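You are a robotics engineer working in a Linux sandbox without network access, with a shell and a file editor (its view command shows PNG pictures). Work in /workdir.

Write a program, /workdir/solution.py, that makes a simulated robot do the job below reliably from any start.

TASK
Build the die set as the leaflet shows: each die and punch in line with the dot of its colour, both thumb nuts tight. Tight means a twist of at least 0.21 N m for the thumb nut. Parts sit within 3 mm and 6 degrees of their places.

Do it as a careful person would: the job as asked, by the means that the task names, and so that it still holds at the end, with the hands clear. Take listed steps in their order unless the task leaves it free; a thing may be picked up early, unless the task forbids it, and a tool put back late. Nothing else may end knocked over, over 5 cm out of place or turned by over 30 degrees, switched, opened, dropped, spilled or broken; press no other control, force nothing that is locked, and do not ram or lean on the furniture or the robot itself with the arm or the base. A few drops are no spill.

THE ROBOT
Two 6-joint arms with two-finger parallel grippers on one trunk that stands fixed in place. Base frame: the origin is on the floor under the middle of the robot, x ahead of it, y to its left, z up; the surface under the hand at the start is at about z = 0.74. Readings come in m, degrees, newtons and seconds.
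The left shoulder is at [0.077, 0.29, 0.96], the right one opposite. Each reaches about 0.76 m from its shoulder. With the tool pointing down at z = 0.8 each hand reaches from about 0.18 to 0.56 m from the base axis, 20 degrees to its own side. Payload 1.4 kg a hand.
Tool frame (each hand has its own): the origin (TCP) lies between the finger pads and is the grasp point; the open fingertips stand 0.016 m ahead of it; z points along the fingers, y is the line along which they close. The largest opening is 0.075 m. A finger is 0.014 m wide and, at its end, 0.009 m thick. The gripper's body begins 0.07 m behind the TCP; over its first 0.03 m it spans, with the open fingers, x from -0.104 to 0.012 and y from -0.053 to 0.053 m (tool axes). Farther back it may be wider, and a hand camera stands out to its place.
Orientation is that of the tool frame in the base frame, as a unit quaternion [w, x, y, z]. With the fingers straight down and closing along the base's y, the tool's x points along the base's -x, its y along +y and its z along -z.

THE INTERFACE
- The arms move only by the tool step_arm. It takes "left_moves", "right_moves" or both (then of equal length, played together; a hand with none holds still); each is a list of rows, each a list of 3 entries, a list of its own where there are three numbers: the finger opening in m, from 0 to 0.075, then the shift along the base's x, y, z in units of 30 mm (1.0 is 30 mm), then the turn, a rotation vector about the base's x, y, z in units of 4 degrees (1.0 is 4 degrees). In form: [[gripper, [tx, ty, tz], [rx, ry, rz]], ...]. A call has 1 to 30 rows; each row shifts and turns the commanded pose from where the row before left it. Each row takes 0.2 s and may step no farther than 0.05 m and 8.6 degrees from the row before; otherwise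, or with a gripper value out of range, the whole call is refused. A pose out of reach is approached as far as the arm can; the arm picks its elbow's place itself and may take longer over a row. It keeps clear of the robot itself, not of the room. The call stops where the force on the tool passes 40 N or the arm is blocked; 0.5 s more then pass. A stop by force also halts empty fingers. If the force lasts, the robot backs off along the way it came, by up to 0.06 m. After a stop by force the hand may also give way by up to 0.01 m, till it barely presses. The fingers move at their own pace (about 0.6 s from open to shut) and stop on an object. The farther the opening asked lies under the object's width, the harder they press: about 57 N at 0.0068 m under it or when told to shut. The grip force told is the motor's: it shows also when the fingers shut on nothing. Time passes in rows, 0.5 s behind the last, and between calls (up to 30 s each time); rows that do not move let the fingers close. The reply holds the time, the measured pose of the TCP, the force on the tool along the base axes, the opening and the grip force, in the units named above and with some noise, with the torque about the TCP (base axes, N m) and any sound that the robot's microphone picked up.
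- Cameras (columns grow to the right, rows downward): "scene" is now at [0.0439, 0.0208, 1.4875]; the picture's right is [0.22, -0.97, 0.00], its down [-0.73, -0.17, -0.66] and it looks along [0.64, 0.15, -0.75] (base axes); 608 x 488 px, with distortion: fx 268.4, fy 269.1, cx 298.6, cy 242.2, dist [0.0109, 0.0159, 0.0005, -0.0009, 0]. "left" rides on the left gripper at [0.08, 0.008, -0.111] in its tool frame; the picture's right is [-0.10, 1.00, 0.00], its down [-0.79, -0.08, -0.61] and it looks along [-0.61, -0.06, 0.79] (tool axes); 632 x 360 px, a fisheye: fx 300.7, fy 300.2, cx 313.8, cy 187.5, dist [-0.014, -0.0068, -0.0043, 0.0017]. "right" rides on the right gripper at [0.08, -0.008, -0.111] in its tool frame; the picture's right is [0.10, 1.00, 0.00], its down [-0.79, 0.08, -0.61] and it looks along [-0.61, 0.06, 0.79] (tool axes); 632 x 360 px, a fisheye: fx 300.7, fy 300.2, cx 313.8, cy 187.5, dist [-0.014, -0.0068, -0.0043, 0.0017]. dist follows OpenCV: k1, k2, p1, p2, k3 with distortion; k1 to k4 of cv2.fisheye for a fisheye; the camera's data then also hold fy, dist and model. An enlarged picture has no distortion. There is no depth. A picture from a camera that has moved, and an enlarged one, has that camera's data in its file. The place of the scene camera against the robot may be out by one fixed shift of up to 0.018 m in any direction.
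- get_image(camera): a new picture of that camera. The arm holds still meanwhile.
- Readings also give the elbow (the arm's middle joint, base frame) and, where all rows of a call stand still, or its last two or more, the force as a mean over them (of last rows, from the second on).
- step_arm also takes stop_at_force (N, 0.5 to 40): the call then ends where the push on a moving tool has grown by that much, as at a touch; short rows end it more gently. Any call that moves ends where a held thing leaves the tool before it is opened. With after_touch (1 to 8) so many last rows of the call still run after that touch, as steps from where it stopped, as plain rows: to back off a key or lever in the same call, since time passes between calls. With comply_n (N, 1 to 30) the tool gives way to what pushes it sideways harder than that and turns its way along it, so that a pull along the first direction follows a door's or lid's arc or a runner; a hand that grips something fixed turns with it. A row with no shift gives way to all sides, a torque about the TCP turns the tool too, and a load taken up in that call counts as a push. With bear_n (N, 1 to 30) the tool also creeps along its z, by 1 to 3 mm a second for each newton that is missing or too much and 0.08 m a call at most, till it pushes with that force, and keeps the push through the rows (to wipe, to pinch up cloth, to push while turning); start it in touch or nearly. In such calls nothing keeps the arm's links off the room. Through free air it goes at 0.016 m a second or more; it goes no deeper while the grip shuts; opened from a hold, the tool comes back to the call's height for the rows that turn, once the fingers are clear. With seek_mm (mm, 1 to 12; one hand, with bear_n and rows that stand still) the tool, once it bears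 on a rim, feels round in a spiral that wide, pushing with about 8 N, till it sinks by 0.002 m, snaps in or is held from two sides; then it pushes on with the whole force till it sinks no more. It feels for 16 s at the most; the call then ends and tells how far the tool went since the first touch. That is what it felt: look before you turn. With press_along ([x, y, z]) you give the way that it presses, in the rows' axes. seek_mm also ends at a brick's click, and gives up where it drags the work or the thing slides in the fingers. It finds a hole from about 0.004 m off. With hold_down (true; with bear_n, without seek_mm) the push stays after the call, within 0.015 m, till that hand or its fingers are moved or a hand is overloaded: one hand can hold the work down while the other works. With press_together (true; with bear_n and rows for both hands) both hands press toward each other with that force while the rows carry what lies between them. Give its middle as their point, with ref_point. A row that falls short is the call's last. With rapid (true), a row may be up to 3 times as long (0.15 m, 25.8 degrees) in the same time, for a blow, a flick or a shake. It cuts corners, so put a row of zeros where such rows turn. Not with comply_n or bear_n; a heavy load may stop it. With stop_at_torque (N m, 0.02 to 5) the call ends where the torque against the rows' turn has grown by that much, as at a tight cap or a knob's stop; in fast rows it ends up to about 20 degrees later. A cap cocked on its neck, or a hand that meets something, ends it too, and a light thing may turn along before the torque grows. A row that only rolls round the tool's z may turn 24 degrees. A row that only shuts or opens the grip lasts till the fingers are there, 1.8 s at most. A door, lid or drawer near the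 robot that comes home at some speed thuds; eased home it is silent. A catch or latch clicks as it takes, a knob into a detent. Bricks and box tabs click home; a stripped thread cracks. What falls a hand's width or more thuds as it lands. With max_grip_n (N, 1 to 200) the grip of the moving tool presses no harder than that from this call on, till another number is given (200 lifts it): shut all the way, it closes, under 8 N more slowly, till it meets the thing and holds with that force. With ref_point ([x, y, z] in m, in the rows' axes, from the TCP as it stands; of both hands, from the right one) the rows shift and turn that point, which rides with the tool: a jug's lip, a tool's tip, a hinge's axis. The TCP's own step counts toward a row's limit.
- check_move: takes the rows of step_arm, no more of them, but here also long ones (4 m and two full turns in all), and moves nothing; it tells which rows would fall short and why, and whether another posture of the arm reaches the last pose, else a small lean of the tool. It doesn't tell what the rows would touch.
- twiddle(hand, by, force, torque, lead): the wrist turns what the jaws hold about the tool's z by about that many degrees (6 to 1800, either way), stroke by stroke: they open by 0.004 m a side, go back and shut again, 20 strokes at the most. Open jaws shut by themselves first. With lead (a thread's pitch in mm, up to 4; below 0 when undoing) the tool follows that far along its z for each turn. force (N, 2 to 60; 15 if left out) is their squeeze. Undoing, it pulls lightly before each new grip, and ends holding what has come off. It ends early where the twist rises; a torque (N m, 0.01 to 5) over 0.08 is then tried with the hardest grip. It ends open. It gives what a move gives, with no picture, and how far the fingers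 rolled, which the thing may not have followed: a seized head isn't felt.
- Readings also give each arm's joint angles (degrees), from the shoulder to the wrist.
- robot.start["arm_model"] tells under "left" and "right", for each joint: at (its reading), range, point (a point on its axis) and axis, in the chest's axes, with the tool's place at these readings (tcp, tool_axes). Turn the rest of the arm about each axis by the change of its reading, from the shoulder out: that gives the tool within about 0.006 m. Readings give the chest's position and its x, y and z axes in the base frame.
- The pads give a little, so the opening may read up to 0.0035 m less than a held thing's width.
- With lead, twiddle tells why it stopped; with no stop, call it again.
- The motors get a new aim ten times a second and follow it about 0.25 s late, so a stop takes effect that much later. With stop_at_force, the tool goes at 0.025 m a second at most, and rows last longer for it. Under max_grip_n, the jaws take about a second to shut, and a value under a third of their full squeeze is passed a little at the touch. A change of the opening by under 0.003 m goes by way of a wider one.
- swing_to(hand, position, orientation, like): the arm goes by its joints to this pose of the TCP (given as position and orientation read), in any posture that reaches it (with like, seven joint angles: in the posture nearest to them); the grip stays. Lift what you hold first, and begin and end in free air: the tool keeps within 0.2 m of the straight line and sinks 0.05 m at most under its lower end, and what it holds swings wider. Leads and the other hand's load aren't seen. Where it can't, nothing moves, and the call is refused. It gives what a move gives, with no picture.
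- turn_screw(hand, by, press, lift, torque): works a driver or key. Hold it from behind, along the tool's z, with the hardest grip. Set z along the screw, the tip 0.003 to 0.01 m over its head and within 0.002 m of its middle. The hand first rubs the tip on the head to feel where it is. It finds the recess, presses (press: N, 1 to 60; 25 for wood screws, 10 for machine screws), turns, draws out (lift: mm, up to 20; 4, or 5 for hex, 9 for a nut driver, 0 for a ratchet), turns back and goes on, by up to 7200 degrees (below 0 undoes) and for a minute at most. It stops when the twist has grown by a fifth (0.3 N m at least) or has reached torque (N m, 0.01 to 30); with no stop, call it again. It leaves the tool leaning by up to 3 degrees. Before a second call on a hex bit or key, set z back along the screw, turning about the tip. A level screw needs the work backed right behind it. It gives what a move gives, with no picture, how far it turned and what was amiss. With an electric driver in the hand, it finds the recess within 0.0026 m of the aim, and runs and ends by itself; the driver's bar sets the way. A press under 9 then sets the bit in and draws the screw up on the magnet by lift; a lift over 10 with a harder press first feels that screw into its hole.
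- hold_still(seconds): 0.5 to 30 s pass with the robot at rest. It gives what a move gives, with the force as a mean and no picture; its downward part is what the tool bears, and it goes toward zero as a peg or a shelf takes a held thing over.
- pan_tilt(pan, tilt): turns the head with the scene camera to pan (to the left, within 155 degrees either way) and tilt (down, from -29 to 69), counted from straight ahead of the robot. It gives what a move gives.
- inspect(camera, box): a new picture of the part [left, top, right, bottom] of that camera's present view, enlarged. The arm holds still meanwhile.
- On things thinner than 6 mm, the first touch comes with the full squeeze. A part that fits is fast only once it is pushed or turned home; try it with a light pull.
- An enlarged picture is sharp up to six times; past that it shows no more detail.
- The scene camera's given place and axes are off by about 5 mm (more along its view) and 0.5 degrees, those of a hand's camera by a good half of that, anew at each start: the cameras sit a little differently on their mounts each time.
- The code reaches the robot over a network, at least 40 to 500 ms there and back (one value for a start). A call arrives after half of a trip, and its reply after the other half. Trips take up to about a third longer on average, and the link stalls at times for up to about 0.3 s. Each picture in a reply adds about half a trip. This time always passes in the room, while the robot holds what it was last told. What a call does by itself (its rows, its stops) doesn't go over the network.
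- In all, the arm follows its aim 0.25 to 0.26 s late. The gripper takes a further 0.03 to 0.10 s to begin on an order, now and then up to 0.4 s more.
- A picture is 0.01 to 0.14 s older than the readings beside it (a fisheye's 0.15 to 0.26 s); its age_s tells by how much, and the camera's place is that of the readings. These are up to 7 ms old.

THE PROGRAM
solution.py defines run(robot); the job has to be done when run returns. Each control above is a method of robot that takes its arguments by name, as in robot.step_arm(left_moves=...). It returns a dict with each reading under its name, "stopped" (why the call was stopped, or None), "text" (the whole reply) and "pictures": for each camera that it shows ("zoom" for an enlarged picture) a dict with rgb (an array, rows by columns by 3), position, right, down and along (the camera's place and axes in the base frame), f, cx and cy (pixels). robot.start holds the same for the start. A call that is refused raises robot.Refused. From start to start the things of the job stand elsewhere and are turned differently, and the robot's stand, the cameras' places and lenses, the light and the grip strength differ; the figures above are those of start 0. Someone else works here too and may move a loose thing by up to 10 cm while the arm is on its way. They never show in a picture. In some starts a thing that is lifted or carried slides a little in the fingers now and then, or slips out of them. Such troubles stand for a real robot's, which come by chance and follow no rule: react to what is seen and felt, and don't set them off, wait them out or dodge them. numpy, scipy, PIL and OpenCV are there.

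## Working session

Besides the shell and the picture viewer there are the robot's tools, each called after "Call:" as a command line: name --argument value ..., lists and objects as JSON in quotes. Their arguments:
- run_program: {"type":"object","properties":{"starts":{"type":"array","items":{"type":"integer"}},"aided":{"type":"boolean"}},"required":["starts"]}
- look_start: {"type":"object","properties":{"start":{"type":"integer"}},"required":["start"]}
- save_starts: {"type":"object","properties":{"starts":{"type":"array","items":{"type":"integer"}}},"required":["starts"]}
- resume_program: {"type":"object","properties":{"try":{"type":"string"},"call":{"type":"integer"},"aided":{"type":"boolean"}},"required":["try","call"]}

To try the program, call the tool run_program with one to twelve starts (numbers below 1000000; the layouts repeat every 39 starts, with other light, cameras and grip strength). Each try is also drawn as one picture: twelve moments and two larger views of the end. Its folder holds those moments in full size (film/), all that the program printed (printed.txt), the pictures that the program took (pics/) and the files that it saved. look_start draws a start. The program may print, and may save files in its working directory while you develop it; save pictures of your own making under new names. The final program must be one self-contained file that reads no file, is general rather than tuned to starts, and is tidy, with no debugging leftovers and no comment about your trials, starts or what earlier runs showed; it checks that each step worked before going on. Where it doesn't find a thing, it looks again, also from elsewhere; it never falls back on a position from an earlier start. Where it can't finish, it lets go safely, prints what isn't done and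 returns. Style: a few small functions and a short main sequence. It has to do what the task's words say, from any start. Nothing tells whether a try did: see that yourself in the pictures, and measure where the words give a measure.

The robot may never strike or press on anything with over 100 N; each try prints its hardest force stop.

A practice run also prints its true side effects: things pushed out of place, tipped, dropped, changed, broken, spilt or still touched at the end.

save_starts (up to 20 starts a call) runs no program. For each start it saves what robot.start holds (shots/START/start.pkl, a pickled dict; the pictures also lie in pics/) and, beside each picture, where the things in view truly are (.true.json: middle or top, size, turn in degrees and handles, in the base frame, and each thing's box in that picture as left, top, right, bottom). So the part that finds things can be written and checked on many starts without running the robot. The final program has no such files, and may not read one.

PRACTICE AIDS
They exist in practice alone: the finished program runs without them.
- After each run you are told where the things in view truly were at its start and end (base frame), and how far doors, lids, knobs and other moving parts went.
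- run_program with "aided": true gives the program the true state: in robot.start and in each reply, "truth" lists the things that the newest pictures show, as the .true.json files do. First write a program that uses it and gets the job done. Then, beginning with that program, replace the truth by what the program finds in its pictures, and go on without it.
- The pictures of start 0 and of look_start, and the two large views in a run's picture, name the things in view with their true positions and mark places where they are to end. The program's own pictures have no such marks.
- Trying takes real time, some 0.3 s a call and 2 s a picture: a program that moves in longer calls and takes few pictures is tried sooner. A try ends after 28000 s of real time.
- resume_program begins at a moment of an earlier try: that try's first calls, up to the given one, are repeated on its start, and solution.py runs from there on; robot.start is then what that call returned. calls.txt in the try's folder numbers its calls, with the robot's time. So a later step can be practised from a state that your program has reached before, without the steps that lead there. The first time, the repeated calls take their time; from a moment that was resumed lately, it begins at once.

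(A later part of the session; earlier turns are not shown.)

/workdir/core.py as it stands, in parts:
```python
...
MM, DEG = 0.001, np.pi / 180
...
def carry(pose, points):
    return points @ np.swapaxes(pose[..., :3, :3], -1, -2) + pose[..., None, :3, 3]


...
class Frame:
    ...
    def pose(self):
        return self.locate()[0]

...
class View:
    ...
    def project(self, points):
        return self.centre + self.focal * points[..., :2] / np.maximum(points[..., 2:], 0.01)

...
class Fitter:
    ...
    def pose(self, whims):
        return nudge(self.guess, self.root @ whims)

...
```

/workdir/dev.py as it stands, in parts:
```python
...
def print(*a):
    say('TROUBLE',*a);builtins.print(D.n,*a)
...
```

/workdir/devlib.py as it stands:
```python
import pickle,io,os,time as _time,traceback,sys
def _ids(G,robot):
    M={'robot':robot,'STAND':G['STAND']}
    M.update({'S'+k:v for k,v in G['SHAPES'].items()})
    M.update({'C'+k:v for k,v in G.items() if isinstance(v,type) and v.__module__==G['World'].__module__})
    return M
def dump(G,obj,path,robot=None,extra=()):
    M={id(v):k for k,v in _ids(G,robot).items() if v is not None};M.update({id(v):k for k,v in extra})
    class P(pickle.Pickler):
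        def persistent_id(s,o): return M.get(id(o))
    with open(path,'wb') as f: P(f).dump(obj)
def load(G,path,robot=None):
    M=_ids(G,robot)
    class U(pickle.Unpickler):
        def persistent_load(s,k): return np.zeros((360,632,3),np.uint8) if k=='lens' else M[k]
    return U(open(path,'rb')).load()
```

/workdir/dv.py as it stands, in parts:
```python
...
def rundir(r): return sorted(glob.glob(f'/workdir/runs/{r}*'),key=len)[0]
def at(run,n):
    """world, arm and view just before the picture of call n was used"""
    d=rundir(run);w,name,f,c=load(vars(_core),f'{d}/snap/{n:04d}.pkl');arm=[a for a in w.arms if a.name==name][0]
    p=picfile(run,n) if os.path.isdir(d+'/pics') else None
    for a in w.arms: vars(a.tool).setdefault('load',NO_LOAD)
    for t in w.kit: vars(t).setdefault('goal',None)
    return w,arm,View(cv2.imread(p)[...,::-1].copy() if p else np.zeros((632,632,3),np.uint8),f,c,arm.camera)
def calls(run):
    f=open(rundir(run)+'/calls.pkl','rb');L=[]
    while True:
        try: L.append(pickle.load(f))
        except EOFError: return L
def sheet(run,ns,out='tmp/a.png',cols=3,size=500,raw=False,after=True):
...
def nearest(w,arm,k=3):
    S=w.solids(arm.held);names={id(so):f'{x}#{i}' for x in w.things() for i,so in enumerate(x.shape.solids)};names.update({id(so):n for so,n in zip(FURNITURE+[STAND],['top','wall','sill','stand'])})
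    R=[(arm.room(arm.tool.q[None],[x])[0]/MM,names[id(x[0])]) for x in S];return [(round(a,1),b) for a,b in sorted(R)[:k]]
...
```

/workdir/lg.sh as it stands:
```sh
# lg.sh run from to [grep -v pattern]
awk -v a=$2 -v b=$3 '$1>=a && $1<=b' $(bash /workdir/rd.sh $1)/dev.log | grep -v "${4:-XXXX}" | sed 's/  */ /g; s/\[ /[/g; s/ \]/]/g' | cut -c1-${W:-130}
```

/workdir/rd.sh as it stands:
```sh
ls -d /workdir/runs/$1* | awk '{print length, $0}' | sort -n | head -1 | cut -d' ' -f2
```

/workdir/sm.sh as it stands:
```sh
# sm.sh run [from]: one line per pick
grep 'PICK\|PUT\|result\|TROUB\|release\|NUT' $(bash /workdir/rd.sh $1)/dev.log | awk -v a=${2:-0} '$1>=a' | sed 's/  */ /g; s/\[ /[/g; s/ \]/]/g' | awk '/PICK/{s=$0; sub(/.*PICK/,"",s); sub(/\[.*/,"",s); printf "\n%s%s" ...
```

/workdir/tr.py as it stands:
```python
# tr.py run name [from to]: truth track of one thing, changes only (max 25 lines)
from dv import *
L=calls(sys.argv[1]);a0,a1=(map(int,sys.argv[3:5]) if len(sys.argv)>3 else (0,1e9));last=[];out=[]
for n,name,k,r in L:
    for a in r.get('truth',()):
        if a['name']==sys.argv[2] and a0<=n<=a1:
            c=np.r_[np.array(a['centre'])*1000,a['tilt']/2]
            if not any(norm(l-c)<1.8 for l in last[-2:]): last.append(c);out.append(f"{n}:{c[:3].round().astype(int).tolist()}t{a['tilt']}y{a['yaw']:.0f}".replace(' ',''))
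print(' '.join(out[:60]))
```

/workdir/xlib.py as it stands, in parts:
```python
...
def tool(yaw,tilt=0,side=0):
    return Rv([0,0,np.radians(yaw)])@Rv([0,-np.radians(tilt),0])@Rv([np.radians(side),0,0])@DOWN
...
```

```bash
cd /workdir && cat > t_tmp.py <<'E'
import re,glob,numpy as np,collections
H=collections.defaultdict(list);odd=[]
for f in sorted(glob.glob('runs/03[12]_*/dev.log')):
    for l in open(f):
        m=re.match(r'\s*(\d+)\s+\S+\s+(see|MISS) (.*?) ([-\d./]+) d \[(.*?)\] (sd)?',l)
        if m and m[6]:
            s=[float(x) for x in m[4].split('/')];d=np.array(m[5].split(),float);k=m[3].split(' ',1)[1]
            if m[2]=='see':
                H[k].append(max(s))
                if max(s)<.62 and np.linalg.norm(d[:3])>2.5: odd.append(f"{f[5:-8]}:{m[1]} {k} {m[4]} {np.linalg.norm(d[:3]):.0f}")
for k,v in H.items(): print(k,len(v),np.percentile(v,[1,5,25,50]).round(2))
print(odd)
E
python t_tmp.py; W=150 bash lg.sh 032_start6 232 235; W=150 bash lg.sh 032_start16 279 282
```

```text
base 1342 [0.66 0.74 0.82 0.88]
holder 436 [0.51 0.64 0.78 0.87]
stripper plate 745 [0.48 0.53 0.65 0.72]
die 630 [0.59 0.73 0.79 0.83]
spacer 325 [0.6  0.66 0.76 0.81]
top plate 614 [0.49 0.6  0.75 0.82]
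punch plate 686 [0.47 0.52 0.64 0.73]
spring 286 [0.58 0.61 0.69 0.73]
punch 330 [0.61 0.64 0.7  0.73]
nut 296 [0.57 0.62 0.66 0.7 ]
['031_start0:446 base 0.52 5', '031_start0:466 punch plate 0.60 3', '031_start16:217 stripper plate 0.56 17', '031_start16:280 stripper plate 0.59 7', '031_start8:12 top plate 0.59 3', '032_start1:23 holder 0.51 18']
 232 366.8 see black stripper plate 0.68/0.69 d [-0.1 0. -0.8 0.1 0.6 -0.] sd[0.2 0.1 0.4] f536
 232 366.8 hold [-0.4 0. -0.4 0.2 0.4 -0.]
 232 366.8 PUT black stripper plate silver base [0. 0. 40.]
 232 366.8 release 10.0
 234 376.2 travel left [0.8 -5.7 126.9 63.8 81.9 -110.8] miss [0.3 -0. 0.2 0.2 0.3 0.4]
 235 376.2 see black stripper plate 0.61/0.59 d [0.1 0. -0.2 -0. 0.1 0.] sd[0.2 0.1 0.3] f536
 235 376.2 over [-1. 1.6 107.2] entry 88 L0.5
 235 376.2 TROUBLE the silver base is not where it was
 279 512.4 slide 30.0 miss [1.5 0.4 -1.4 0.1 -0.5 -0.] F [4.9, 1.2, -6.6]
 280 512.4 see black stripper plate 0.76 d [0.1 -0.2 -0.1 3.3 0.5 0.7] sd[0.2 0.1 0.8] f459
 280 512.4 hold [0.6 0.2 -0.7 -2.5 0.5 -0.3]
 280 512.4 PUT black stripper plate silver base [0. 0. 40.]
 280 512.4 release 30.0
 281 517.6 travel left [11.5 29.9 86.3 62.5 102.8 -82.5] miss [0.2 -0.2 0.6 -0.7 -0.1 -0.1]
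 282 517.6 see black stripper plate 0.70 d [0. 0. -0. -0.1 0.1 0.] sd[0.2 0.1 0.8] f455
 282 517.6 over [1.6 0. 107.5] entry 88 L0.2
 282 517.6 TROUBLE the silver base is not where it was
```

```bash
cd /workdir && python -c "
from dv import *
sheet('032_start6',[235],out='tmp/b.png',cols=1,size=450);sheet('032_start16',[282],out='tmp/c.png',cols=1,size=450);sheet('032_start14',[131,140],out='tmp/d.png',cols=2,size=450) if 0 else 0
cv2.imwrite('tmp/a.png',np.hstack([cv2.imread(f'tmp/{k}.png') for k in 'bc']))"; bash sm.sh 032_start14 | head -8;  W=150 bash lg.sh 032_start14 105 150 'top plate\|punch plate\|stripper\|holder' | head -75
```

```text
27 red die left tilt -10 roll 0 -> set rel 0.0 [-0. -0.1 0.] L0.3 
52 yellow die right tilt 0 roll 0 -> bench rel 0.0 [0.1 -0.9 -1.5] L0.4 
78 yellow die left tilt 20 roll 0 -> set rel 0.0 [-0.3 -0. -0.1] L0.3 
106 green die right tilt 0 roll 0 -> bench rel 0.0 !205 -> bench rel 0.0 !293 -> bench rel 0.0 !380 -> bench rel 0.0 !467 -> bench rel 0.0 !550 -> bench rel 0.0 !629 -> bench rel 0.0 !714 -> bench rel 0.0 !804 -> bench rel 0.0 !890 !890 -> bench rel 0.0 !973 
 105 206.3 slide 25.0 miss [-0.9 0.3 -0.4 0.1 0.2 0.] F [0.1, 0.0, -2.8]
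 106 206.3 see silver base 0.72 d [-0.3 0.2 -0. -0. -0. 0.] sd[0.2 0.2 0.4] f350
 106 206.3 see yellow die 0.81 d [0.3 -0. -0. 0.3 -0.1 -0.1] sd[0.3 0.2 0.5] f350
 106 206.3 result yellow die [-0.3 -0. -0.1] L0.3
 106 206.3 CHECKPOINT 106
 106 206.3 plan cost 11.2 17.6s
 106 206.3 PICK green die right tilt 0 roll 0 [0. 0.5 31.]
 107 231.5 travel left [-85. -10. 110. 80. 90. 0.] miss [-0.5 0.2 0.2 -0.3 -0.2 -0.4]
 108 235.7 travel right [4.2 36.1 100. 45.4 90.5 93.7] miss [-0.2 -0.5 0.5 -0.4 0.3 -0.]
 109 235.7 see green die 0.81 d [-1.6 0.3 1.2 0.3 -0.3 0.2] sd[0.5 0.1 0.8] f879
 110 237.3 slide 3.1 miss [0.2 -1.3 0.1 -0.3 -0.1 0.1] F [-0.2, 0.3, -1.2]
 111 238.5 slide 16.1 miss [-0.8 -0. -1.7 0.1 -0.2 -0.] F [1.7, 0.5, 1.7]
 112 238.5 see green die 0.88 d [-0.6 0.9 -0.2 -0.1 -0. 0.1] sd[0.4 0.1 0.6] f887
 113 240.1 slide 15.4 miss [-0.4 -0.4 -1.6 -0.1 -0.2 -0.1] F [-0.2, 1.1, 1.4]
 114 240.1 see green die 0.86 d [0.4 -0.4 0.5 0.1 0. -0.] sd[0.3 0.1 0.6] f902
 115 241.6 slide 2.1 miss [-0.5 -0.1 -0.9 0.1 -0. -0.] F [2.4, 0.4, 0.1]
 116 242.6 grip 0.0 -> 17.0 60.0
 117 244.1 slide 30.0 miss [0.2 0.5 0.7 0. -0.3 0.1] F [2.3, 1.2, -3.3]
 118 244.1 see green die 0.75 d [0.5 -0. 0.3 0.2 0.3 0.] sd[0.4 0.1 0.6] f1386
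 118 244.1 hold [0.5 -0. 1.1 0.2 0.3 0.]
 118 244.1 PUT green die None [303.7 90.7 740.]
 118 244.1 release 0.0
 120 254.5 travel right [62.6 51.7 73.6 56.5 89.8 -88.9] miss [0.1 -0.4 0.3 -0.5 0.2 -0.2]
 121 254.5 MISS green die 0.09 d [0. 0. 0. 0. 0. 0.] sd[0.4 0.1 0.6] f902
 121 254.5 over [3.4 0.8 16.2] entry 0 L0.9
 122 255.9 slide 12.6 miss [0.9 1. -4.2 0.4 0. 0.] F [2.4, 5.0, 4.5]
 123 257.0 slide 4.4 miss [0.5 1.5 -3.6 0.4 -0. 0.] F [1.2, 1.3, 5.4]
 124 258.0 slide 3.9 miss [0.5 1.3 -3.7 0.4 -0.1 0.] F [-1.6, -0.9, 4.1]
 125 258.0 MISS green die 0.06 d [0. 0. 0. 0. 0. 0.] sd[0.4 0.1 0.6] f902
 125 258.0 over [1.5 0.2 7.7] entry 0 L0.4
 126 259.4 slide 3.9 miss [0.6 1.2 -3.6 0.4 -0.1 0.] F [-1.4, -0.9, 4.8]
 127 260.5 slide 3.9 miss [0.6 1.2 -3.5 0.4 -0. 0.1] F [-2.8, -4.7, 5.5]
 128 261.5 slide 3.8 miss [0.5 1.3 -3.3 0.4 -0.1 0.] F [1.8, 4.3, 5.6]
 129 262.6 slide 3.5 miss [0.6 1.2 -3.2 0.3 -0. 0.1] F [1.5, 3.2, 7.2]
 130 263.6 slide 3.4 miss [0.4 1.1 -3.2 0.3 -0. 0.1] F [1.0, 4.0, 7.0]
 131 265.0 slide 7.8 miss [0.3 1. -7.3 0.2 0. 0.1] F [-1.8, -1.2, 7.9]
 132 265.0 MISS green die 0.10 d [0. 0. 0. 0. 0. 0.] sd[0.4 0.1 0.6] f902
 132 265.0 over [1.2 0.3 6.8] entry 0 L0.2
 133 266.5 slide 6.1 miss [0.1 0.9 -6.1 0.2 0.1 0.] F [-0.6, 1.2, 8.1]
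 135 269.7 MISS green die 0.06 d [0. 0. 0. 0. 0. 0.] sd[0.4 0.1 0.6] f902
 135 269.7 over [1. 0.5 6.] entry 0 L0.2
 136 271.1 slide 6.1 miss [0. 0.9 -5.9 0.1 0.2 0.3] F [-0.6, -0.5, 7.4]
 138 274.3 MISS green die 0.10 d [0. 0. 0. 0. 0. 0.] sd[0.4 0.1 0.6] f902
 138 274.3 over [0.6 0.6 5.1] entry 0 L0.3
 139 276.0 slide 4.1 miss [-0.5 0.1 3.4 -0.2 0.2 0.1] F [-1.2, -0.3, -1.2]
 140 277.0 slide 3.4 miss [0. -0.6 3.1 -0.4 0.1 0.] F [-0.9, -1.0, -1.7]
 141 278.0 slide 3.2 miss [-0.5 -0.9 2.7 -0.4 0.2 -0.3] F [-2.1, -1.4, -1.9]
 142 278.0 MISS green die 0.11 d [0. 0. 0. 0. 0. 0.] sd[0.4 0.1 0.6] f902
 142 278.0 over [-1.2 -0. 6.3] entry 0 L0.4
 143 279.5 slide 2.9 miss [-0.3 -0.8 2.6 -0.4 0.1 -0.1] F [0.1, 0.0, -2.8]
 144 280.5 slide 2.7 miss [-0.3 -0.6 2.5 -0.3 0.1 0.1] F [0.0, 0.7, -2.4]
 145 281.5 slide 2.6 miss [0.1 -0.5 1.3 -0.2 -0.1 -0.2] F [0.3, 1.6, -1.9]
 146 283.8 slide 8.3 miss [-0.2 -1.9 -7.2 -0.5 0.2 0.2] F [-0.7, -0.4, 7.3]
 147 283.8 MISS green die 0.12 d [0. 0. 0. 0. 0. 0.] sd[0.4 0.1 0.6] f902
 147 283.8 over [-2.1 -0.7 6.7] entry 0 L0.6
 148 285.2 slide 6.3 miss [-0.8 -1.7 -6. -0.5 0.2 0.1] F [-4.0, -4.7, 6.2]
 150 288.4 MISS green die 0.09 d [0. 0. 0. 0. 0. 0.] sd[0.4 0.1 0.6] f902
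 150 288.4 over [-3.2 -0. 7.3] entry 0 L0.7
```

View /workdir/tmp/a.png

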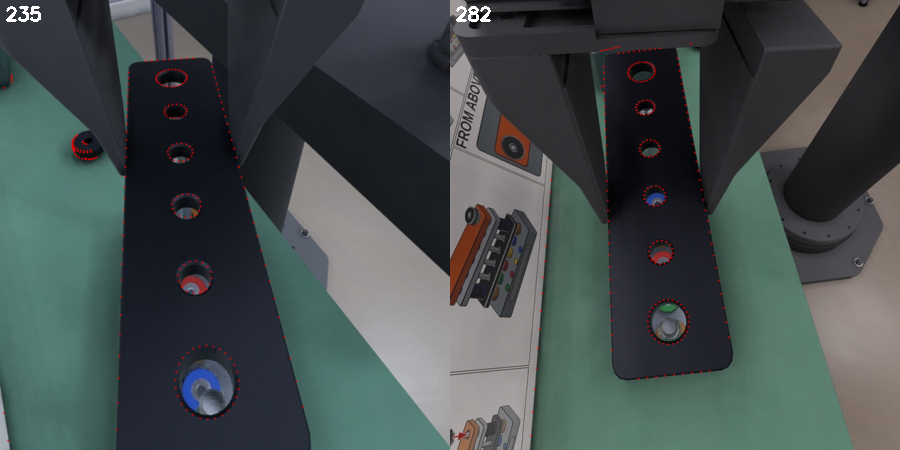

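```bash
cd /workdir && python -c "
from dv import *
sheet('032_start14',[118,121,132],cols=3,size=420)"; W=150 bash lg.sh 032_start14 205 222 'top plate\|punch plate\|stripper\|holder\|slide' | head -20
```

```text
 205 359.9 TROUBLE the green die does not go in
 206 361.0 grip 33.7 -> 33.4 0.1
 207 361.9 grip 0.0 -> 17.0 60.2
 207 361.9 plan cost 12.4 15.1s
 207 361.9 PUT green die None [334.3 91.4 740.]
 207 361.9 release 0.0
 208 379.1 travel right [59.1 55.7 65.9 60.2 89.9 -90.2] miss [-0.1 0.3 -0.4 0.5 0.1 -0.]
 209 379.1 MISS green die 0.11 d [0. 0. 0. 0. 0. 0.] sd[0.4 0.1 0.6] f902
 209 379.1 over [-0.7 -1. 18.7] entry 0 L0.3
 213 382.6 MISS green die 0.12 d [0. 0. 0. 0. 0. 0.] sd[0.4 0.1 0.6] f902
 213 382.6 over [0.7 -0.2 7.2] entry 0 L0.1
 220 389.4 MISS green die 0.12 d [0. 0. 0. 0. 0. 0.] sd[0.4 0.1 0.6] f902
 220 389.4 over [0.1 0.1 7.] entry 0 L0.1
```

View /workdir/tmp/a.png

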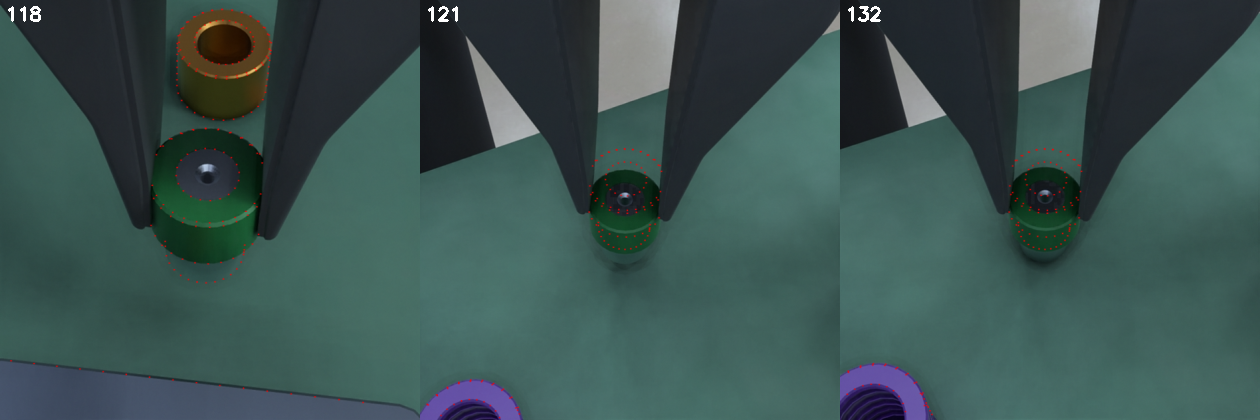

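```bash
cd /workdir && bash sm.sh 032_start19; W=170 bash lg.sh 032_start19 262 288 'top plate\|punch plate\|stripper\|holder' | head -50
```

```text
27 red die right tilt 0 roll 0 -> set rel 0.0 [-0.3 -0. -0.1] L0.3 
58 yellow die right tilt 0 roll 0 -> set rel 0.0 [0.2 -0.2 -0.] L0.1 
84 green die right tilt 0 roll 0 -> set rel 0.0 [0.1 -0.1 0.] L0.3 
110 blue die right tilt 42 roll 0 -> bench rel 0.0 [0. 1. 0.7] L0.7 
133 blue die left tilt 0 roll 0 -> set rel 1.0 [0.3 -0.1 -0.1] L0.3 
162 bronze spacer left tilt 0 roll 0 -> set rel 30.0 !282 -> bench rel 0.0 !285 -> bench rel 0.0 !288 -> bench rel 0.0 !291 -> bench rel 0.0 !294 -> bench rel 0.0 !297 -> bench rel 0.0 !300 -> bench rel 0.0 !303 -> bench rel 0.0 !306 !306 -> bench rel 0.0 !309 !312 
 263 481.4 see bronze spacer 0.58/0.60 d [-0. 0. 0. -0.1 0.1 0.] sd[0.5 0.1 0.7] f147
 263 481.4 MISS silver base 0.33 d [0. 0. 0. 0. 0. 0.] sd[0.6 0.6 0.6] f147
 263 481.4 over [-0.4 5.1 52.6] entry 104 L1.2
 264 483.7 slide 5.2 miss [0.4 -3. 3.2 -0.9 -0.6 0.1] F [7.2, 3.1, -5.2]
 265 484.9 slide 4.4 miss [0.3 -2.9 3. -0.9 -0.5 0.1] F [5.7, 4.3, -6.2]
 266 486.1 slide 4.2 miss [0.7 -3.1 2.7 -0.8 -0.4 0.1] F [7.3, 1.7, -5.8]
 267 486.1 see bronze spacer 0.56/0.61 d [0. 0. -0.1 -0. -0. -0.] sd[0.4 0.1 0.7] f147
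 267 486.1 MISS silver base 0.32 d [0. 0. 0. 0. 0. 0.] sd[0.5 0.7 0.6] f147
 267 486.1 over [1.6 3.2 53.9] entry 104 L0.9
 268 488.1 slide 4.2 miss [0.9 -3. 2.1 -0.8 -0.4 -0.] F [5.0, 4.4, -8.5]
 269 489.4 slide 3.7 miss [0.8 -3. 2. -0.8 -0.4 -0.] F [5.5, 3.7, -7.7]
 270 490.6 slide 3.7 miss [0.7 -2.9 1.8 -0.8 -0.4 -0.] F [5.9, 4.6, -7.6]
 271 491.8 slide 3.5 miss [1.1 -3.1 1.7 -0.7 -0.3 -0.2] F [2.0, 6.5, -7.7]
 272 493.0 slide 3.7 miss [0.8 -2.9 1.3 -0.6 -0.2 -0.1] F [4.8, 4.7, -7.8]
 273 495.2 slide 10.4 miss [1.4 -2.7 -9.1 -0.7 -0.3 -0.1] F [4.6, 5.3, 0.6]
 274 495.2 see bronze spacer 0.51/0.61 d [0. 0. -0. -0. 0. -0.] sd[0.4 0.1 0.7] f147
 274 495.2 MISS silver base 0.35 d [0. 0. 0. 0. 0. 0.] sd[0.5 0.7 0.6] f147
 274 495.2 over [1. 2.9 54.9] entry 104 L0.7
 275 497.3 slide 6.6 miss [1.3 -2.6 -6.1 -0.6 -0.2 -0.] F [5.2, 3.7, -0.1]
 277 500.7 see bronze spacer 0.52/0.61 d [0. 0. -0.1 -0. 0. -0.] sd[0.4 0.1 0.7] f147
 277 500.7 MISS silver base 0.36 d [0. 0. 0. 0. 0. 0.] sd[0.5 0.6 0.6] f147
 277 500.7 over [1. 3. 55.] entry 104 L0.6
 278 502.8 slide 6.6 miss [1.2 -2.6 -5.9 -0.6 -0.1 -0.1] F [3.0, 4.4, -0.3]
 280 506.2 see bronze spacer 0.54/0.60 d [0. 0. -0. -0. 0.1 -0.] sd[0.4 0.1 0.6] f147
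 280 506.2 MISS silver base 0.37 d [0. 0. 0. 0. 0. 0.] sd[0.5 0.7 0.6] f147
 280 506.2 over [1.1 2.7 55.3] entry 104 L0.5
 282 510.4 TROUBLE the left arm is held up
 283 511.4 grip 0.0 -> 20.3 53.1
 283 511.4 plan cost 7.3 7.4s
 283 511.4 PUT bronze spacer None [385.7 248.2 740.]
 283 511.4 release 0.0
 285 524.6 TROUBLE the left arm is held up
 286 525.6 grip 0.0 -> 20.3 53.0
 286 525.6 plan cost 8.7 7.8s
 286 525.6 PUT bronze spacer None [318.4 606.9 740.]
 286 525.6 release 0.0
 288 539.4 TROUBLE the left arm is held up
```

```bash
cd /workdir && W=130 bash lg.sh 032_start19 170 205 'top plate\|punch plate\|stripper\|holder' | head -48; python tr.py 032_start19 "die set base" 160 313 | head -12; python -c "
from dv import *
ns=sorted(int(f[-8:-4]) for f in glob.glob(rundir('032_start19')+'/snap/0*'));print([n for n in ns if n>170][:14])
sheet('032_start19',[n for n in ns if n>176][:12:2],cols=3,size=450)"
```

```text
 170 345.4 slide 1.4 miss [-0.7 0.4 0.1 0. -0.3 -0.1] F [-4.4, 1.2, 1.8]
 171 346.6 grip 0.0 -> 20.4 52.9
 172 348.2 slide 30.0 miss [0. 0.5 0.2 0. 0.1 0.] F [0.8, -1.0, -3.1]
 173 348.2 see bronze spacer 0.80 d [-0.6 -0. -0.1 0.1 0. -0.] sd[0.3 0.1 0.6] f1386
 173 348.2 hold [1.1 -0. -0.4 0.1 -0. 0.]
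 173 348.2 PUT bronze spacer silver base [-63. 0. 24.]
 173 348.2 release 30.0
 174 353.3 travel left [20.7 22.6 94.1 62.1 91.2 72.9] miss [0. 0.2 -0.1 -0.2 -0.1 0.1]
 175 353.3 see bronze spacer 0.70 d [-0.1 -0. 0.1 0. 0. -0.] sd[0.3 0.1 0.6] f509
 175 353.3 see silver base 0.82 d [1. 0.7 0.8 -0.1 -0.1 0.1] sd[0.3 0.2 0.4] f509
 175 353.3 over [0.9 1.4 123.4] entry 104 L0.1
 176 355.5 slide 15.5 miss [0.9 0.3 -0.1 -0. -0. -0.1] F [0.3, 0.5, 1.8]
 177 355.5 see bronze spacer 0.69 d [-0.1 -0. 0.1 0. -0. -0.] sd[0.3 0.1 0.5] f462
 177 355.5 see silver base 0.88 d [0.1 -0.1 -0.8 0.1 -0. -0.] sd[0.3 0.2 0.4] f462
 177 355.5 over [-0.7 0.4 107.2] entry 104 L0.0
 178 357.7 slide 1.1 miss [1.8 -0.9 1. -0.2 -0.4 -0.] F [-4.8, 2.6, -1.1]
 179 358.9 slide 2.2 miss [-1. 0.4 -0.8 0. 0.1 0.] F [-4.0, 1.3, -1.7]
 180 360.1 slide 1.3 miss [-1.7 0.6 -0.9 0.1 0.3 0.] F [3.1, -0.9, -0.5]
 181 361.3 slide 2.1 miss [0.3 -0.3 -0.1 -0.1 -0.1 0.] F [-0.3, 0.2, 0.4]
 182 362.9 slide 10.0 miss [-0.5 -0.2 0.5 -0.1 -0.2 -0.] F [-0.2, -0.4, 2.3]
 183 362.9 see bronze spacer 0.64/0.65 d [0. -0. 0. 0. 0. -0.] sd[0.3 0.1 0.5] f422
 183 362.9 see silver base 0.83 d [-0.9 0.2 -0. -0. -0. -0.1] sd[0.3 0.2 0.4] f422
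 183 362.9 over [-0.3 -0.5 97.5] entry 104 L0.2
 184 365.9 slide 18.0 miss [0. 0.1 0.5 -0.2 -0. -0.1] F [0.4, 0.6, 1.8]
 185 365.9 see bronze spacer 0.63/0.75 d [-0.1 -0. 0.1 0. 0. -0.] sd[0.3 0.1 0.5] f344
 185 365.9 see silver base 0.85 d [0.2 0. 0.5 -0. 0. 0.] sd[0.3 0.2 0.4] f344
 185 365.9 over [0.2 0.1 79.4] entry 104 L0.2
 186 368.6 slide 18.0 miss [0.8 0.2 0.4 -0.1 -0. 0.1] F [0.2, 0.4, 1.0]
 187 368.6 see bronze spacer 0.39/0.62 d [0.5 -0.1 1. -0.2 7.2 1.3] sd[0.7 0.2 1.] f147
 187 368.6 see silver base 0.81 d [1. 0.1 -0.2 -0. 0.1 0.1] sd[0.3 0.2 0.4] f147
 187 368.6 over [-0.3 0.4 60.] entry 104 L7.0
 188 371.4 slide 18.2 miss [-0.9 -1.4 -8.2 0.3 0.2 -0.] F [3.9, 1.5, 2.2]
 189 371.4 see bronze spacer 0.67/0.72 d [-0.4 -0. 0.8 -0. 0.7 0.2] sd[0.6 0.2 0.9] f147
 189 371.4 see silver base 0.88 d [-0.8 0.1 0.4 -0. -0.2 0.] sd[0.2 0.3 0.4] f147
 189 371.4 over [1.4 0.1 49.4] entry 104 L1.0
 190 373.6 slide 6.3 miss [-0.8 -1.4 -5. 0.1 0. -0.2] F [0.9, 2.9, 5.2]
 192 377.1 see bronze spacer 0.76 d [-0.2 -0. 0.4 -0. 0.5 -0.1] sd[0.5 0.1 0.8] f147
 192 377.1 see silver base 0.89 d [0.2 0.3 0.4 -0.1 0. -0.] sd[0.2 0.3 0.4] f147
 192 377.1 over [2. 0.2 48.2] entry 104 L0.1
 193 379.1 slide 6.3 miss [-1.4 -1.4 -5.8 -0.1 0.1 -0.2] F [1.1, 1.7, 4.5]
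 195 382.5 see bronze spacer 0.69 d [-0.1 0. 0.2 -0. 0.3 0.] sd[0.5 0.1 0.8] f147
 195 382.5 see silver base 0.88 d [0.2 -0.1 0. 0. 0. 0.] sd[0.2 0.3 0.4] f147
 195 382.5 over [2.3 0.3 46.4] entry 104 L0.4
 196 384.7 slide 4.6 miss [-1.1 -1.7 2.9 -0.3 0.2 -0.2] F [1.6, 1.2, -3.3]
 197 385.9 slide 3.5 miss [-1. -1.7 2.8 -0.3 0.1 -0.2] F [0.1, 1.7, -3.5]
 198 387.2 slide 3.4 miss [-1.1 -1.5 2.5 -0.3 0.2 -0.1] F [3.2, -0.1, -4.6]
 199 387.2 see bronze spacer 0.79 d [-0.1 -0. 0.3 -0. 0.4 -0.] sd[0.5 0.1 0.7] f147
 199 387.2 see silver base 0.79 d [0.2 -0.2 -0.5 0.1 0. 0.] sd[0.2 0.3 0.4] f147
160:[386,76,804]t0y-86 248:[384,77,804]t0y-85
[173, 175, 177, 183, 185, 187, 189, 192, 195, 199, 206, 209, 212, 216]
```

View /workdir/tmp/a.png

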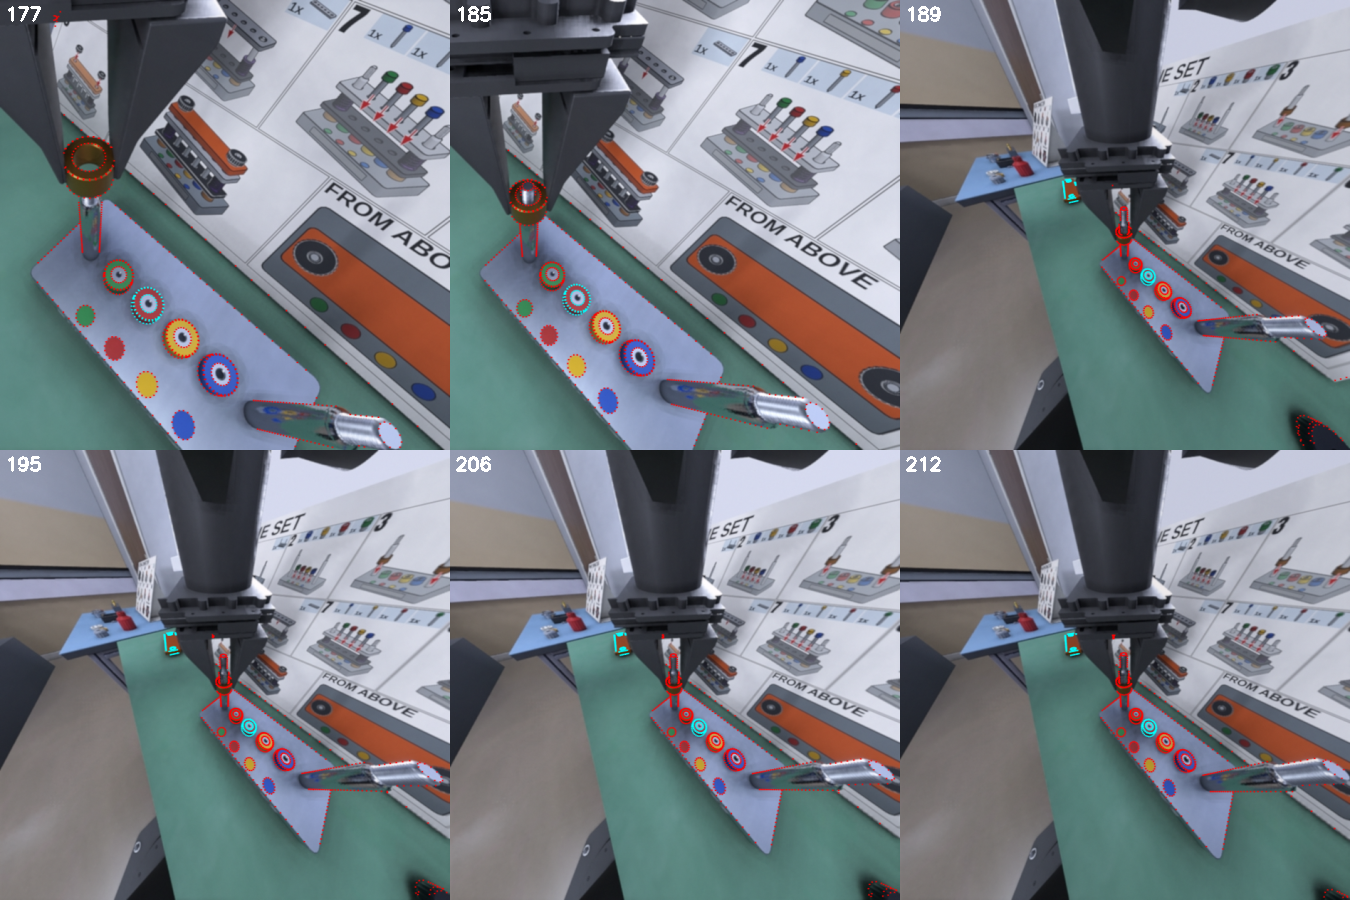

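```bash
cd /workdir && cat > t_tmp.py <<'E'
from dv import *
for n in (185,187,189,199,212,240):
    ns=sorted(int(f[-8:-4]) for f in glob.glob(rundir('032_start19')+'/snap/0*'));n=min(ns,key=lambda k:abs(k-n))
    w,arm,v=at('032_start19',n);T=inv(w.base.pose)@arm.tool.pose;h=arm.held;arm.held=None;arm.opening=arm.width
    print(n,T[:3,3]/MM,np.degrees(np.arcsin(T[2,:2])),nearest(w,arm),'stud in tool',carry(inv(T),np.array([[-.063,0,.128]]))[0]/MM)
print([c[2]['box'] for c in calls('032_start19') if c[0] in (177,185,187)])
ims=[]
for n in (185,187,189):
    w,arm,v=at('032_start19',n);c=v.project(carry(inv(v.camera.pose),arm.tool.pose[None,:3,3]))[0];r=v.focal*.33
    ims.append(cv2.warpAffine(v.rgb[...,::-1].copy(),np.c_[np.eye(2)*250/r,250-c*250/r],(500,500),flags=cv2.INTER_CUBIC)[::-1,::-1])
cv2.imwrite('tmp/a.png',np.hstack(ims))
E
python t_tmp.py; grep -h "PUT bronze spacer silver" -A1 runs/03[12]*/dev.log | grep release | awk '{print $4}' | sort | uniq -c | tr '\n' ' '
```

```text
185 [-63.379   0.348 124.235] [-0.155  0.267] [(np.float64(-0.9), 'bronze spacer#0'), (np.float64(4.1), 'silver base#1'), (np.float64(5.7), 'silver base#2')] stud in tool [ 0.504  0.041 -3.767]
187 [-63.246  -0.446 106.345] [-0.11   0.189] [(np.float64(-0.8), 'bronze spacer#0'), (np.float64(3.6), 'silver base#1'), (np.float64(5.5), 'silver base#2')] stud in tool [ -0.141  -0.428 -21.656]
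189 [-63.062  -0.37   96.384] [-7.127 -0.515] [(np.float64(-0.8), 'bronze spacer#0'), (np.float64(3.9), 'silver base#1'), (np.float64(5.1), 'silver base#2')] stud in tool [ -4.104  -0.611 -31.344]
199 [-62.12   -1.048  95.498] [-9.101 -0.275] [(np.float64(-0.7), 'bronze spacer#0'), (np.float64(3.5), 'silver base#1'), (np.float64(5.4), 'silver base#2')] stud in tool [ -6.465  -0.428 -31.88 ]
212 [-61.994  -1.31   92.263] [-10.291  -0.531] [(np.float64(-0.6), 'bronze spacer#0'), (np.float64(3.6), 'silver base#1'), (np.float64(5.2), 'silver base#2')] stud in tool [ -7.959  -0.736 -34.871]
240 [-60.498  -1.338  96.839] [-14.723  -1.112] [(np.float64(-1.0), 'bronze spacer#0'), (np.float64(3.0), 'silver base#1'), (np.float64(4.9), 'silver base#2')] stud in tool [-10.626  -0.122 -29.43 ]
[[100, 0, 384, 283], [62, 0, 390, 328], [34, 0, 393, 359]]
      3 15.0      18 30.0 
```

View /workdir/tmp/a.png

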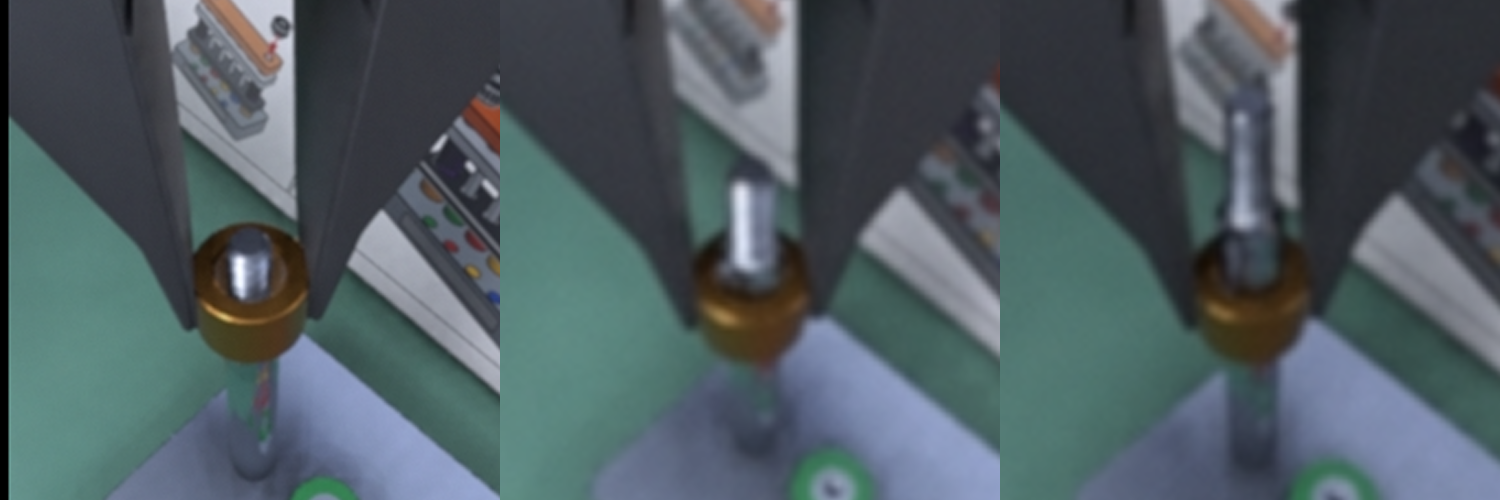

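```bash
cd /workdir && bash sm.sh 032_start16 380 | cut -c1-200; W=140 bash lg.sh 032_start16 386 392 'top plate\|punch plate\|stripper\|holder'; W=140 bash lg.sh 032_start16 452 475 'top plate\|stripper\|holder\|f1000'| head -24;  W=140 bash lg.sh 032_start16 738 746 'top plate\|punch plate\|stripper\|holder'
```

```text
-> set rel 0.0 !391 -> bench rel 0.0 [0.9 0.3 0.5] L0.4 
417 purple spring left tilt 0 roll 0 -> set rel 0.0 [-0.5 0.1 0.2] L0.3 
446 silver punch plate left tilt 48 roll 0 !459 -> bench rel 0.0 !562 -> bench rel 0.0 !581 
588 silver punch plate left tilt 10 roll 0 -> set rel 0.0 [-0.7 -0.3 -1.9] L0.8 
617 green punch left tilt 20 roll 0 -> set rel 0.0 [0.2 -0.1 0.1] L0.2 
649 red punch left tilt 35 roll 0 -> set rel 0.0 [-1.2 0.6 0.5] L1.5 
684 yellow punch left tilt 0 roll 0 -> set rel 9.0 [0.3 0.4 0.1] L0.6 
710 blue punch left tilt 28 roll 0 -> set rel 0.0 [-0.4 0.2 0.1] L0.2 
735 orange top plate left tilt 20 roll 0 !745 -> bench rel 2.5 [-2.4 -0.2 1.] L0.2 
774 orange top plate left tilt 0 roll 0 -> set rel 0.0 [0.1 0.2 0.2] L0.2 
808 black nut left tilt 28 roll 0 -> set rel 0.0 [-0.1 -0.3 -0.1] L0.1 
834 black nut left tilt 0 roll 0 -> set rel 0.0 [0.3 -0. -0.2] L0.2 
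 874 1411.3 NUT left 225 gap 7.0 False
 884 1436.6 NUT left 225 gap 6.2 False
 893 1461.8 NUT left 225 gap 5.5 False
 900 1484.7 NUT left 225 gap 4.7 False
 907 1506.6 NUT left 225 gap 3.9 False
 915 1530.9 NUT left 225 gap 3.1 False
 923 1553.0 NUT left 225 gap 2.3 False
 931 1576.7 NUT left 225 gap 1.5 False
 946 1611.2 NUT left 220 gap 6.7 False
 954 1633.1 NUT left 220 gap 5.9 False
 961 1652.9 NUT left 220 gap 5.2 False
 969 1674.5 NUT left 220 gap 4.3 False
 976 1697.0 NUT left 220 gap 3.5 False
 984 1720.3 NUT left 220 gap 2.7 False
 991 1741.2 NUT left 220 gap 1.9 False
 998 1762.5 NUT left 220 gap 1.1 False
1005 1781.7 NUT left 220 gap 0.4 False
1012 1804.1 NUT left 220 gap 0.1 False
1019 1817.5 NUT left 220 gap -0.6 True
1027 1833.2 NUT left 50 gap -0.8 True
1042 1867.2 NUT left 225 gap 0.3 False
1049 1890.0 NUT left 225 gap -0.2 True
1057 1904.4 NUT left 50 gap -0.9 True
 386 675.1 slide 2.0 miss [0.6 -0.1 -0.1 -0. -0.2 0.1] F [0.0, -1.7, -3.5]
 387 676.2 grip 0.0 -> 20.9 52.8
 388 677.5 slide 30.0 miss [1.5 0.6 2. 0.2 -0.5 0.1] F [-1.4, -0.3, -3.4]
 389 677.5 see purple spring 0.82 d [-0.8 0. -0.8 0. 0. -0.] sd[0.3 0.1 0.5] f1371
 389 677.5 hold [-1.2 0. -0.4 0. -0.1 -0.]
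 389 677.5 PUT purple spring silver base [63. 0. 48.]
 389 677.5 release 0.0
 391 684.4 TROUBLE the right arm is held up
 392 685.3 grip 35.5 -> 35.6 0.2
 452 778.0 slide 10.8 miss [-0.2 0.6 -0.1 -0.1 0.1 0.1] F [0.2, 0.9, 2.0]
 453 778.0 see silver punch plate 0.79 d [-0.2 1.4 0.4 -0.2 0.1 0.] sd[0.2 0.1 0.4] f428
 454 779.7 slide 2.0 miss [0.2 1.4 0.9 0.1 -0.1 0.1] F [-9.4, -2.8, 2.1]
 455 780.8 slide 1.7 miss [-2.9 -0.4 -4.4 -0.2 0.6 0.] F [-1.9, -0.9, 0.0]
 456 782.1 slide 5.3 miss [-0.9 -0.5 -0.8 -0.1 0.2 0.] F [-3.0, -1.1, 1.3]
 457 783.7 grip 0.0 -> 41.6 52.3
 458 786.0 slide 30.0 miss [7.3 2.3 3.4 0.7 -2.6 0.1] F [0.3, 0.2, -7.9]
 459 786.0 MISS silver punch plate 0.19/0.26 d [0. 0. 0. 0. 0. 0.] sd[1. 3.5 0.9] f414
 459 786.0 MISS silver punch plate 0.19/0.36 d [0. 0. 0. 0. 0. 0.] sd[1. 3.5 0.9] f414
 459 786.0 TROUBLE the silver punch plate is not seen in the hand
 460 789.1 grip 0.0 -> 41.6 52.0
 460 789.1 plan cost 7.1 1.6s
 460 789.1 PUT silver punch plate None [403.7 485.2 740.]
 460 789.1 release 0.0
 461 796.5 travel left [-17.7 26.8 137.6 -25.1 120.6 25.7] miss [0.2 0.8 -0.2 -1.7 -0.1 0.3]
 462 796.5 MISS silver punch plate 0.10 d [0. 0. 0. 0. 0. 0.] sd[1. 3.5 0.9] f414
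 462 796.5 over [-0.4 6.3 18.5] entry 0 L1.3
 463 798.7 slide 15.6 miss [0.1 -1. -4.2 -0.2 -0.3 0.1] F [-3.5, -1.8, 0.1]
 464 799.8 slide 4.3 miss [-2.1 -0.4 -4.1 -0.4 0.2 0.2] F [-0.2, 0.6, 1.2]
 465 800.9 slide 4.6 miss [-1.9 -0.7 -3.8 -0.4 0.4 0.1] F [-0.5, -1.4, 1.7]
 466 800.9 MISS silver punch plate 0.14 d [0. 0. 0. 0. 0. 0.] sd[1. 3.5 0.9] f414
 466 800.9 over [0.8 -2.1 7.9] entry 0 L0.5
 467 803.0 slide 4.4 miss [-1.9 -0.7 -3.6 -0.4 0.4 0.1] F [-1.6, -1.3, 1.7]
 468 804.2 slide 4.1 miss [-1.8 -0.7 -3.6 -0.4 0.4 0.1] F [-0.8, -1.4, 2.3]
 738 1203.6 slide 3.1 miss [0.1 2.1 1.4 0. -0.2 0.2] F [9.0, 5.8, -0.5]
 739 1205.2 slide 14.9 miss [-1.2 -0.8 -0. -0.2 0.3 0.1] F [0.6, -0.6, 1.1]
 741 1206.9 slide 13.8 miss [-0.4 0.2 0.1 0.1 -0.2 -0.2] F [1.3, 0.7, 2.4]
 743 1208.6 grip 0.0 -> 41.5 52.4
 745 1211.6 TROUBLE the left arm is held up
 746 1212.5 grip 0.0 -> 41.5 53.2
 746 1212.5 plan cost 8.5 2.1s
 746 1212.5 release 2.5
```

```bash
cd /workdir && cat hit.py; cat > t_tmp.py <<'E'
from dv import *
C=calls('032_start16')
for n0,n1,h in ((389,391,'right'),(741,745,'left')):
  for c in C:
    if n0<=c[0]<=n1 and c[1]=='step_arm': r=c[3];print(c[0],len(c[2][h+'_moves']),r[h+'_position'],r[h+'_joint angles'],r[h+'_force'],r['t'],r['stopped'])
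E
python t_tmp.py; python hit.py 032_start16 right 389 390 2>&1 | tail -3; python hit.py 032_start16 left 742 744 2>&1 | tail -3; W=140 bash lg.sh 032_start16 735 745 | grep -v 'holder\|base'
```

```text
from dv import *
run=sys.argv[1];side=sys.argv[2];L={c[0]:c for c in calls(run)}
for n in map(int,sys.argv[4:]):
    w,arm,v=at(run,int(sys.argv[3]));arm=[a for a in w.arms if a.name==side][0]
    _,name,k,r=L[n];rows=k[side+'_moves']
    m=n-1
    while side+'_position' not in L[m][3]: m-=1
    p=np.array(L[m][3][side+'_position'])
    print(n,len(rows),'from',p,'aim',p+np.sum([x[1] for x in rows],axis=0)*.03,'at',r[side+'_position'],r[side+'_joint angles'],'F',r[side+'_force'],r[side+'_wrist_torque'],(r['stopped'] or '')[:30])
    arm.read(r);print('   true',(arm.tool.pose[:3,3]-w.bench.pose[:3,3])*1000,'cam',(arm.camera.pose[:3,3]-w.bench.pose[:3,3])*1000,'J5',(links(arm.side,arm.tool.q+w.belief.mean[arm.tool.offset])[4][:3,3]-w.bench.pose[:3,3])*1000,'J4',(links(arm.side,arm.tool.q+w.belief.mean[arm.tool.offset])[3][:3,3]-w.bench.pose[:3,3])*1000,nearest(w,arm))
print(w.bench.pose[:3,3],heading(w.bench.pose)/DEG,w.bench_half)
390 21 [0.4521, 0.2206, 0.9143] [52.2, 60.9, 0.0, 38.5, 32.5, 87.6, 2.5] [2.8, 4.6, 1.1] 683.5 None
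391 1 [0.4532, 0.2218, 0.9203] [52.2, 61.1, 0.0, 37.1, 33.2, 87.6, 2.5] [-5.9, -8.3, -2.0] 684.4 None
741 2 [0.4804, 0.6015, 0.7717] [-33.1, 62.9, 0.0, 56.0, 49.6, 108.4, 45.6] [1.3, 0.7, 2.4] 1206.9 None
743 1 [0.4806, 0.6015, 0.7701] [-33.1, 62.9, 0.0, 56.4, 49.0, 108.4, 45.6] [5.5, 3.5, 1.9] 1208.6 None
744 7 [0.4866, 0.6073, 0.8186] [-33.1, 59.6, 0.0, 51.7, 54.9, 109.1, 45.5] [-0.5, -0.7, -3.9] 1210.7 None
745 1 [0.4834, 0.6057, 0.8171] [-33.1, 59.7, 0.0, 51.9, 55.6, 109.0, 45.5] [-0.1, 0.7, -2.7] 1211.6 None
390 21 from [ 0.617 -0.159  0.806] aim [0.445 0.219 0.904] at [0.4521, 0.2206, 0.9143] [52.2, 60.9, 0.0, 38.5, 32.5, 87.6, 2.5] F [2.8, 4.6, 1.1] [-0.07, 0.1, -0.01] 
   true [-108.438  -34.57   164.136] cam [-180.7   -150.627  182.682] J5 [-166.24  -108.179  319.311] J4 [-199.623 -151.464  369.191] [(np.float64(1.6), 'silver base#4'), (np.float64(22.4), 'silver base#3'), (np.float64(25.0), 'None rack#0')]
[0.566 0.248 0.74 ] 0.092174534928421 [0.222 0.571]
744 7 from [0.481 0.602 0.77 ] aim [0.496 0.615 0.847] at [0.4866, 0.6073, 0.8186] [-33.1, 59.6, 0.0, 51.7, 54.9, 109.1, 45.5] F [-0.5, -0.7, -3.9] [-0.07, -0.09, 0.01] 
   true [-76.924 360.85   77.363] cam [-99.893 250.733 147.2  ] J5 [-74.864 339.271 247.533] J4 [-91.046 328.561 318.944] [(np.float64(25.0), 'None rack#0'), (np.float64(25.0), 'None rack#1'), (np.float64(25.0), 'bench leaflet#0')]
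[0.566 0.246 0.74 ] 0.01604823962797694 [0.222 0.571]
 735 1194.4 see silver punch plate 0.81 d [-0.8 0. -0.6 -0. -0. 0.1] sd[0.3 0.1 0.5] f796
 735 1194.4 see blue punch 0.72 d [-0.4 -0.2 0.1 0.1 0.2 -0.] sd[0.4 0.3 0.6] f796
 735 1194.4 result blue punch [-0.4 0.2 0.1] L0.2
 735 1194.4 CHECKPOINT 735
 735 1194.4 plan cost 5.0 0.2s
 735 1194.4 PICK orange top plate left tilt 20 roll 0 [-18.4 0. 19.6]
 736 1201.9 travel left [-33.1 60.3 54. 53.9 108.5 45.4] miss [-0.4 -0.6 1.1 -1. -0.3 -0.2]
 737 1201.9 see orange top plate 0.92 d [-0.3 0.2 -0.1 0. 0. -0.1] sd[0.2 0.1 0.4] f625
 738 1203.6 slide 3.1 miss [0.1 2.1 1.4 0. -0.2 0.2] F [9.0, 5.8, -0.5]
 739 1205.2 slide 14.9 miss [-1.2 -0.8 -0. -0.2 0.3 0.1] F [0.6, -0.6, 1.1]
 740 1205.2 see orange top plate 0.89 d [-0.3 0. -0.2 0. 0. -0.] sd[0.2 0.1 0.4] f593
 741 1206.9 slide 13.8 miss [-0.4 0.2 0.1 0.1 -0.2 -0.2] F [1.3, 0.7, 2.4]
 742 1206.9 see orange top plate 0.87 d [-0.1 -0.1 -0.3 0. -0. 0.] sd[0.2 0.1 0.4] f607
 743 1208.6 grip 0.0 -> 41.5 52.4
 745 1211.6 TROUBLE the left arm is held up
```

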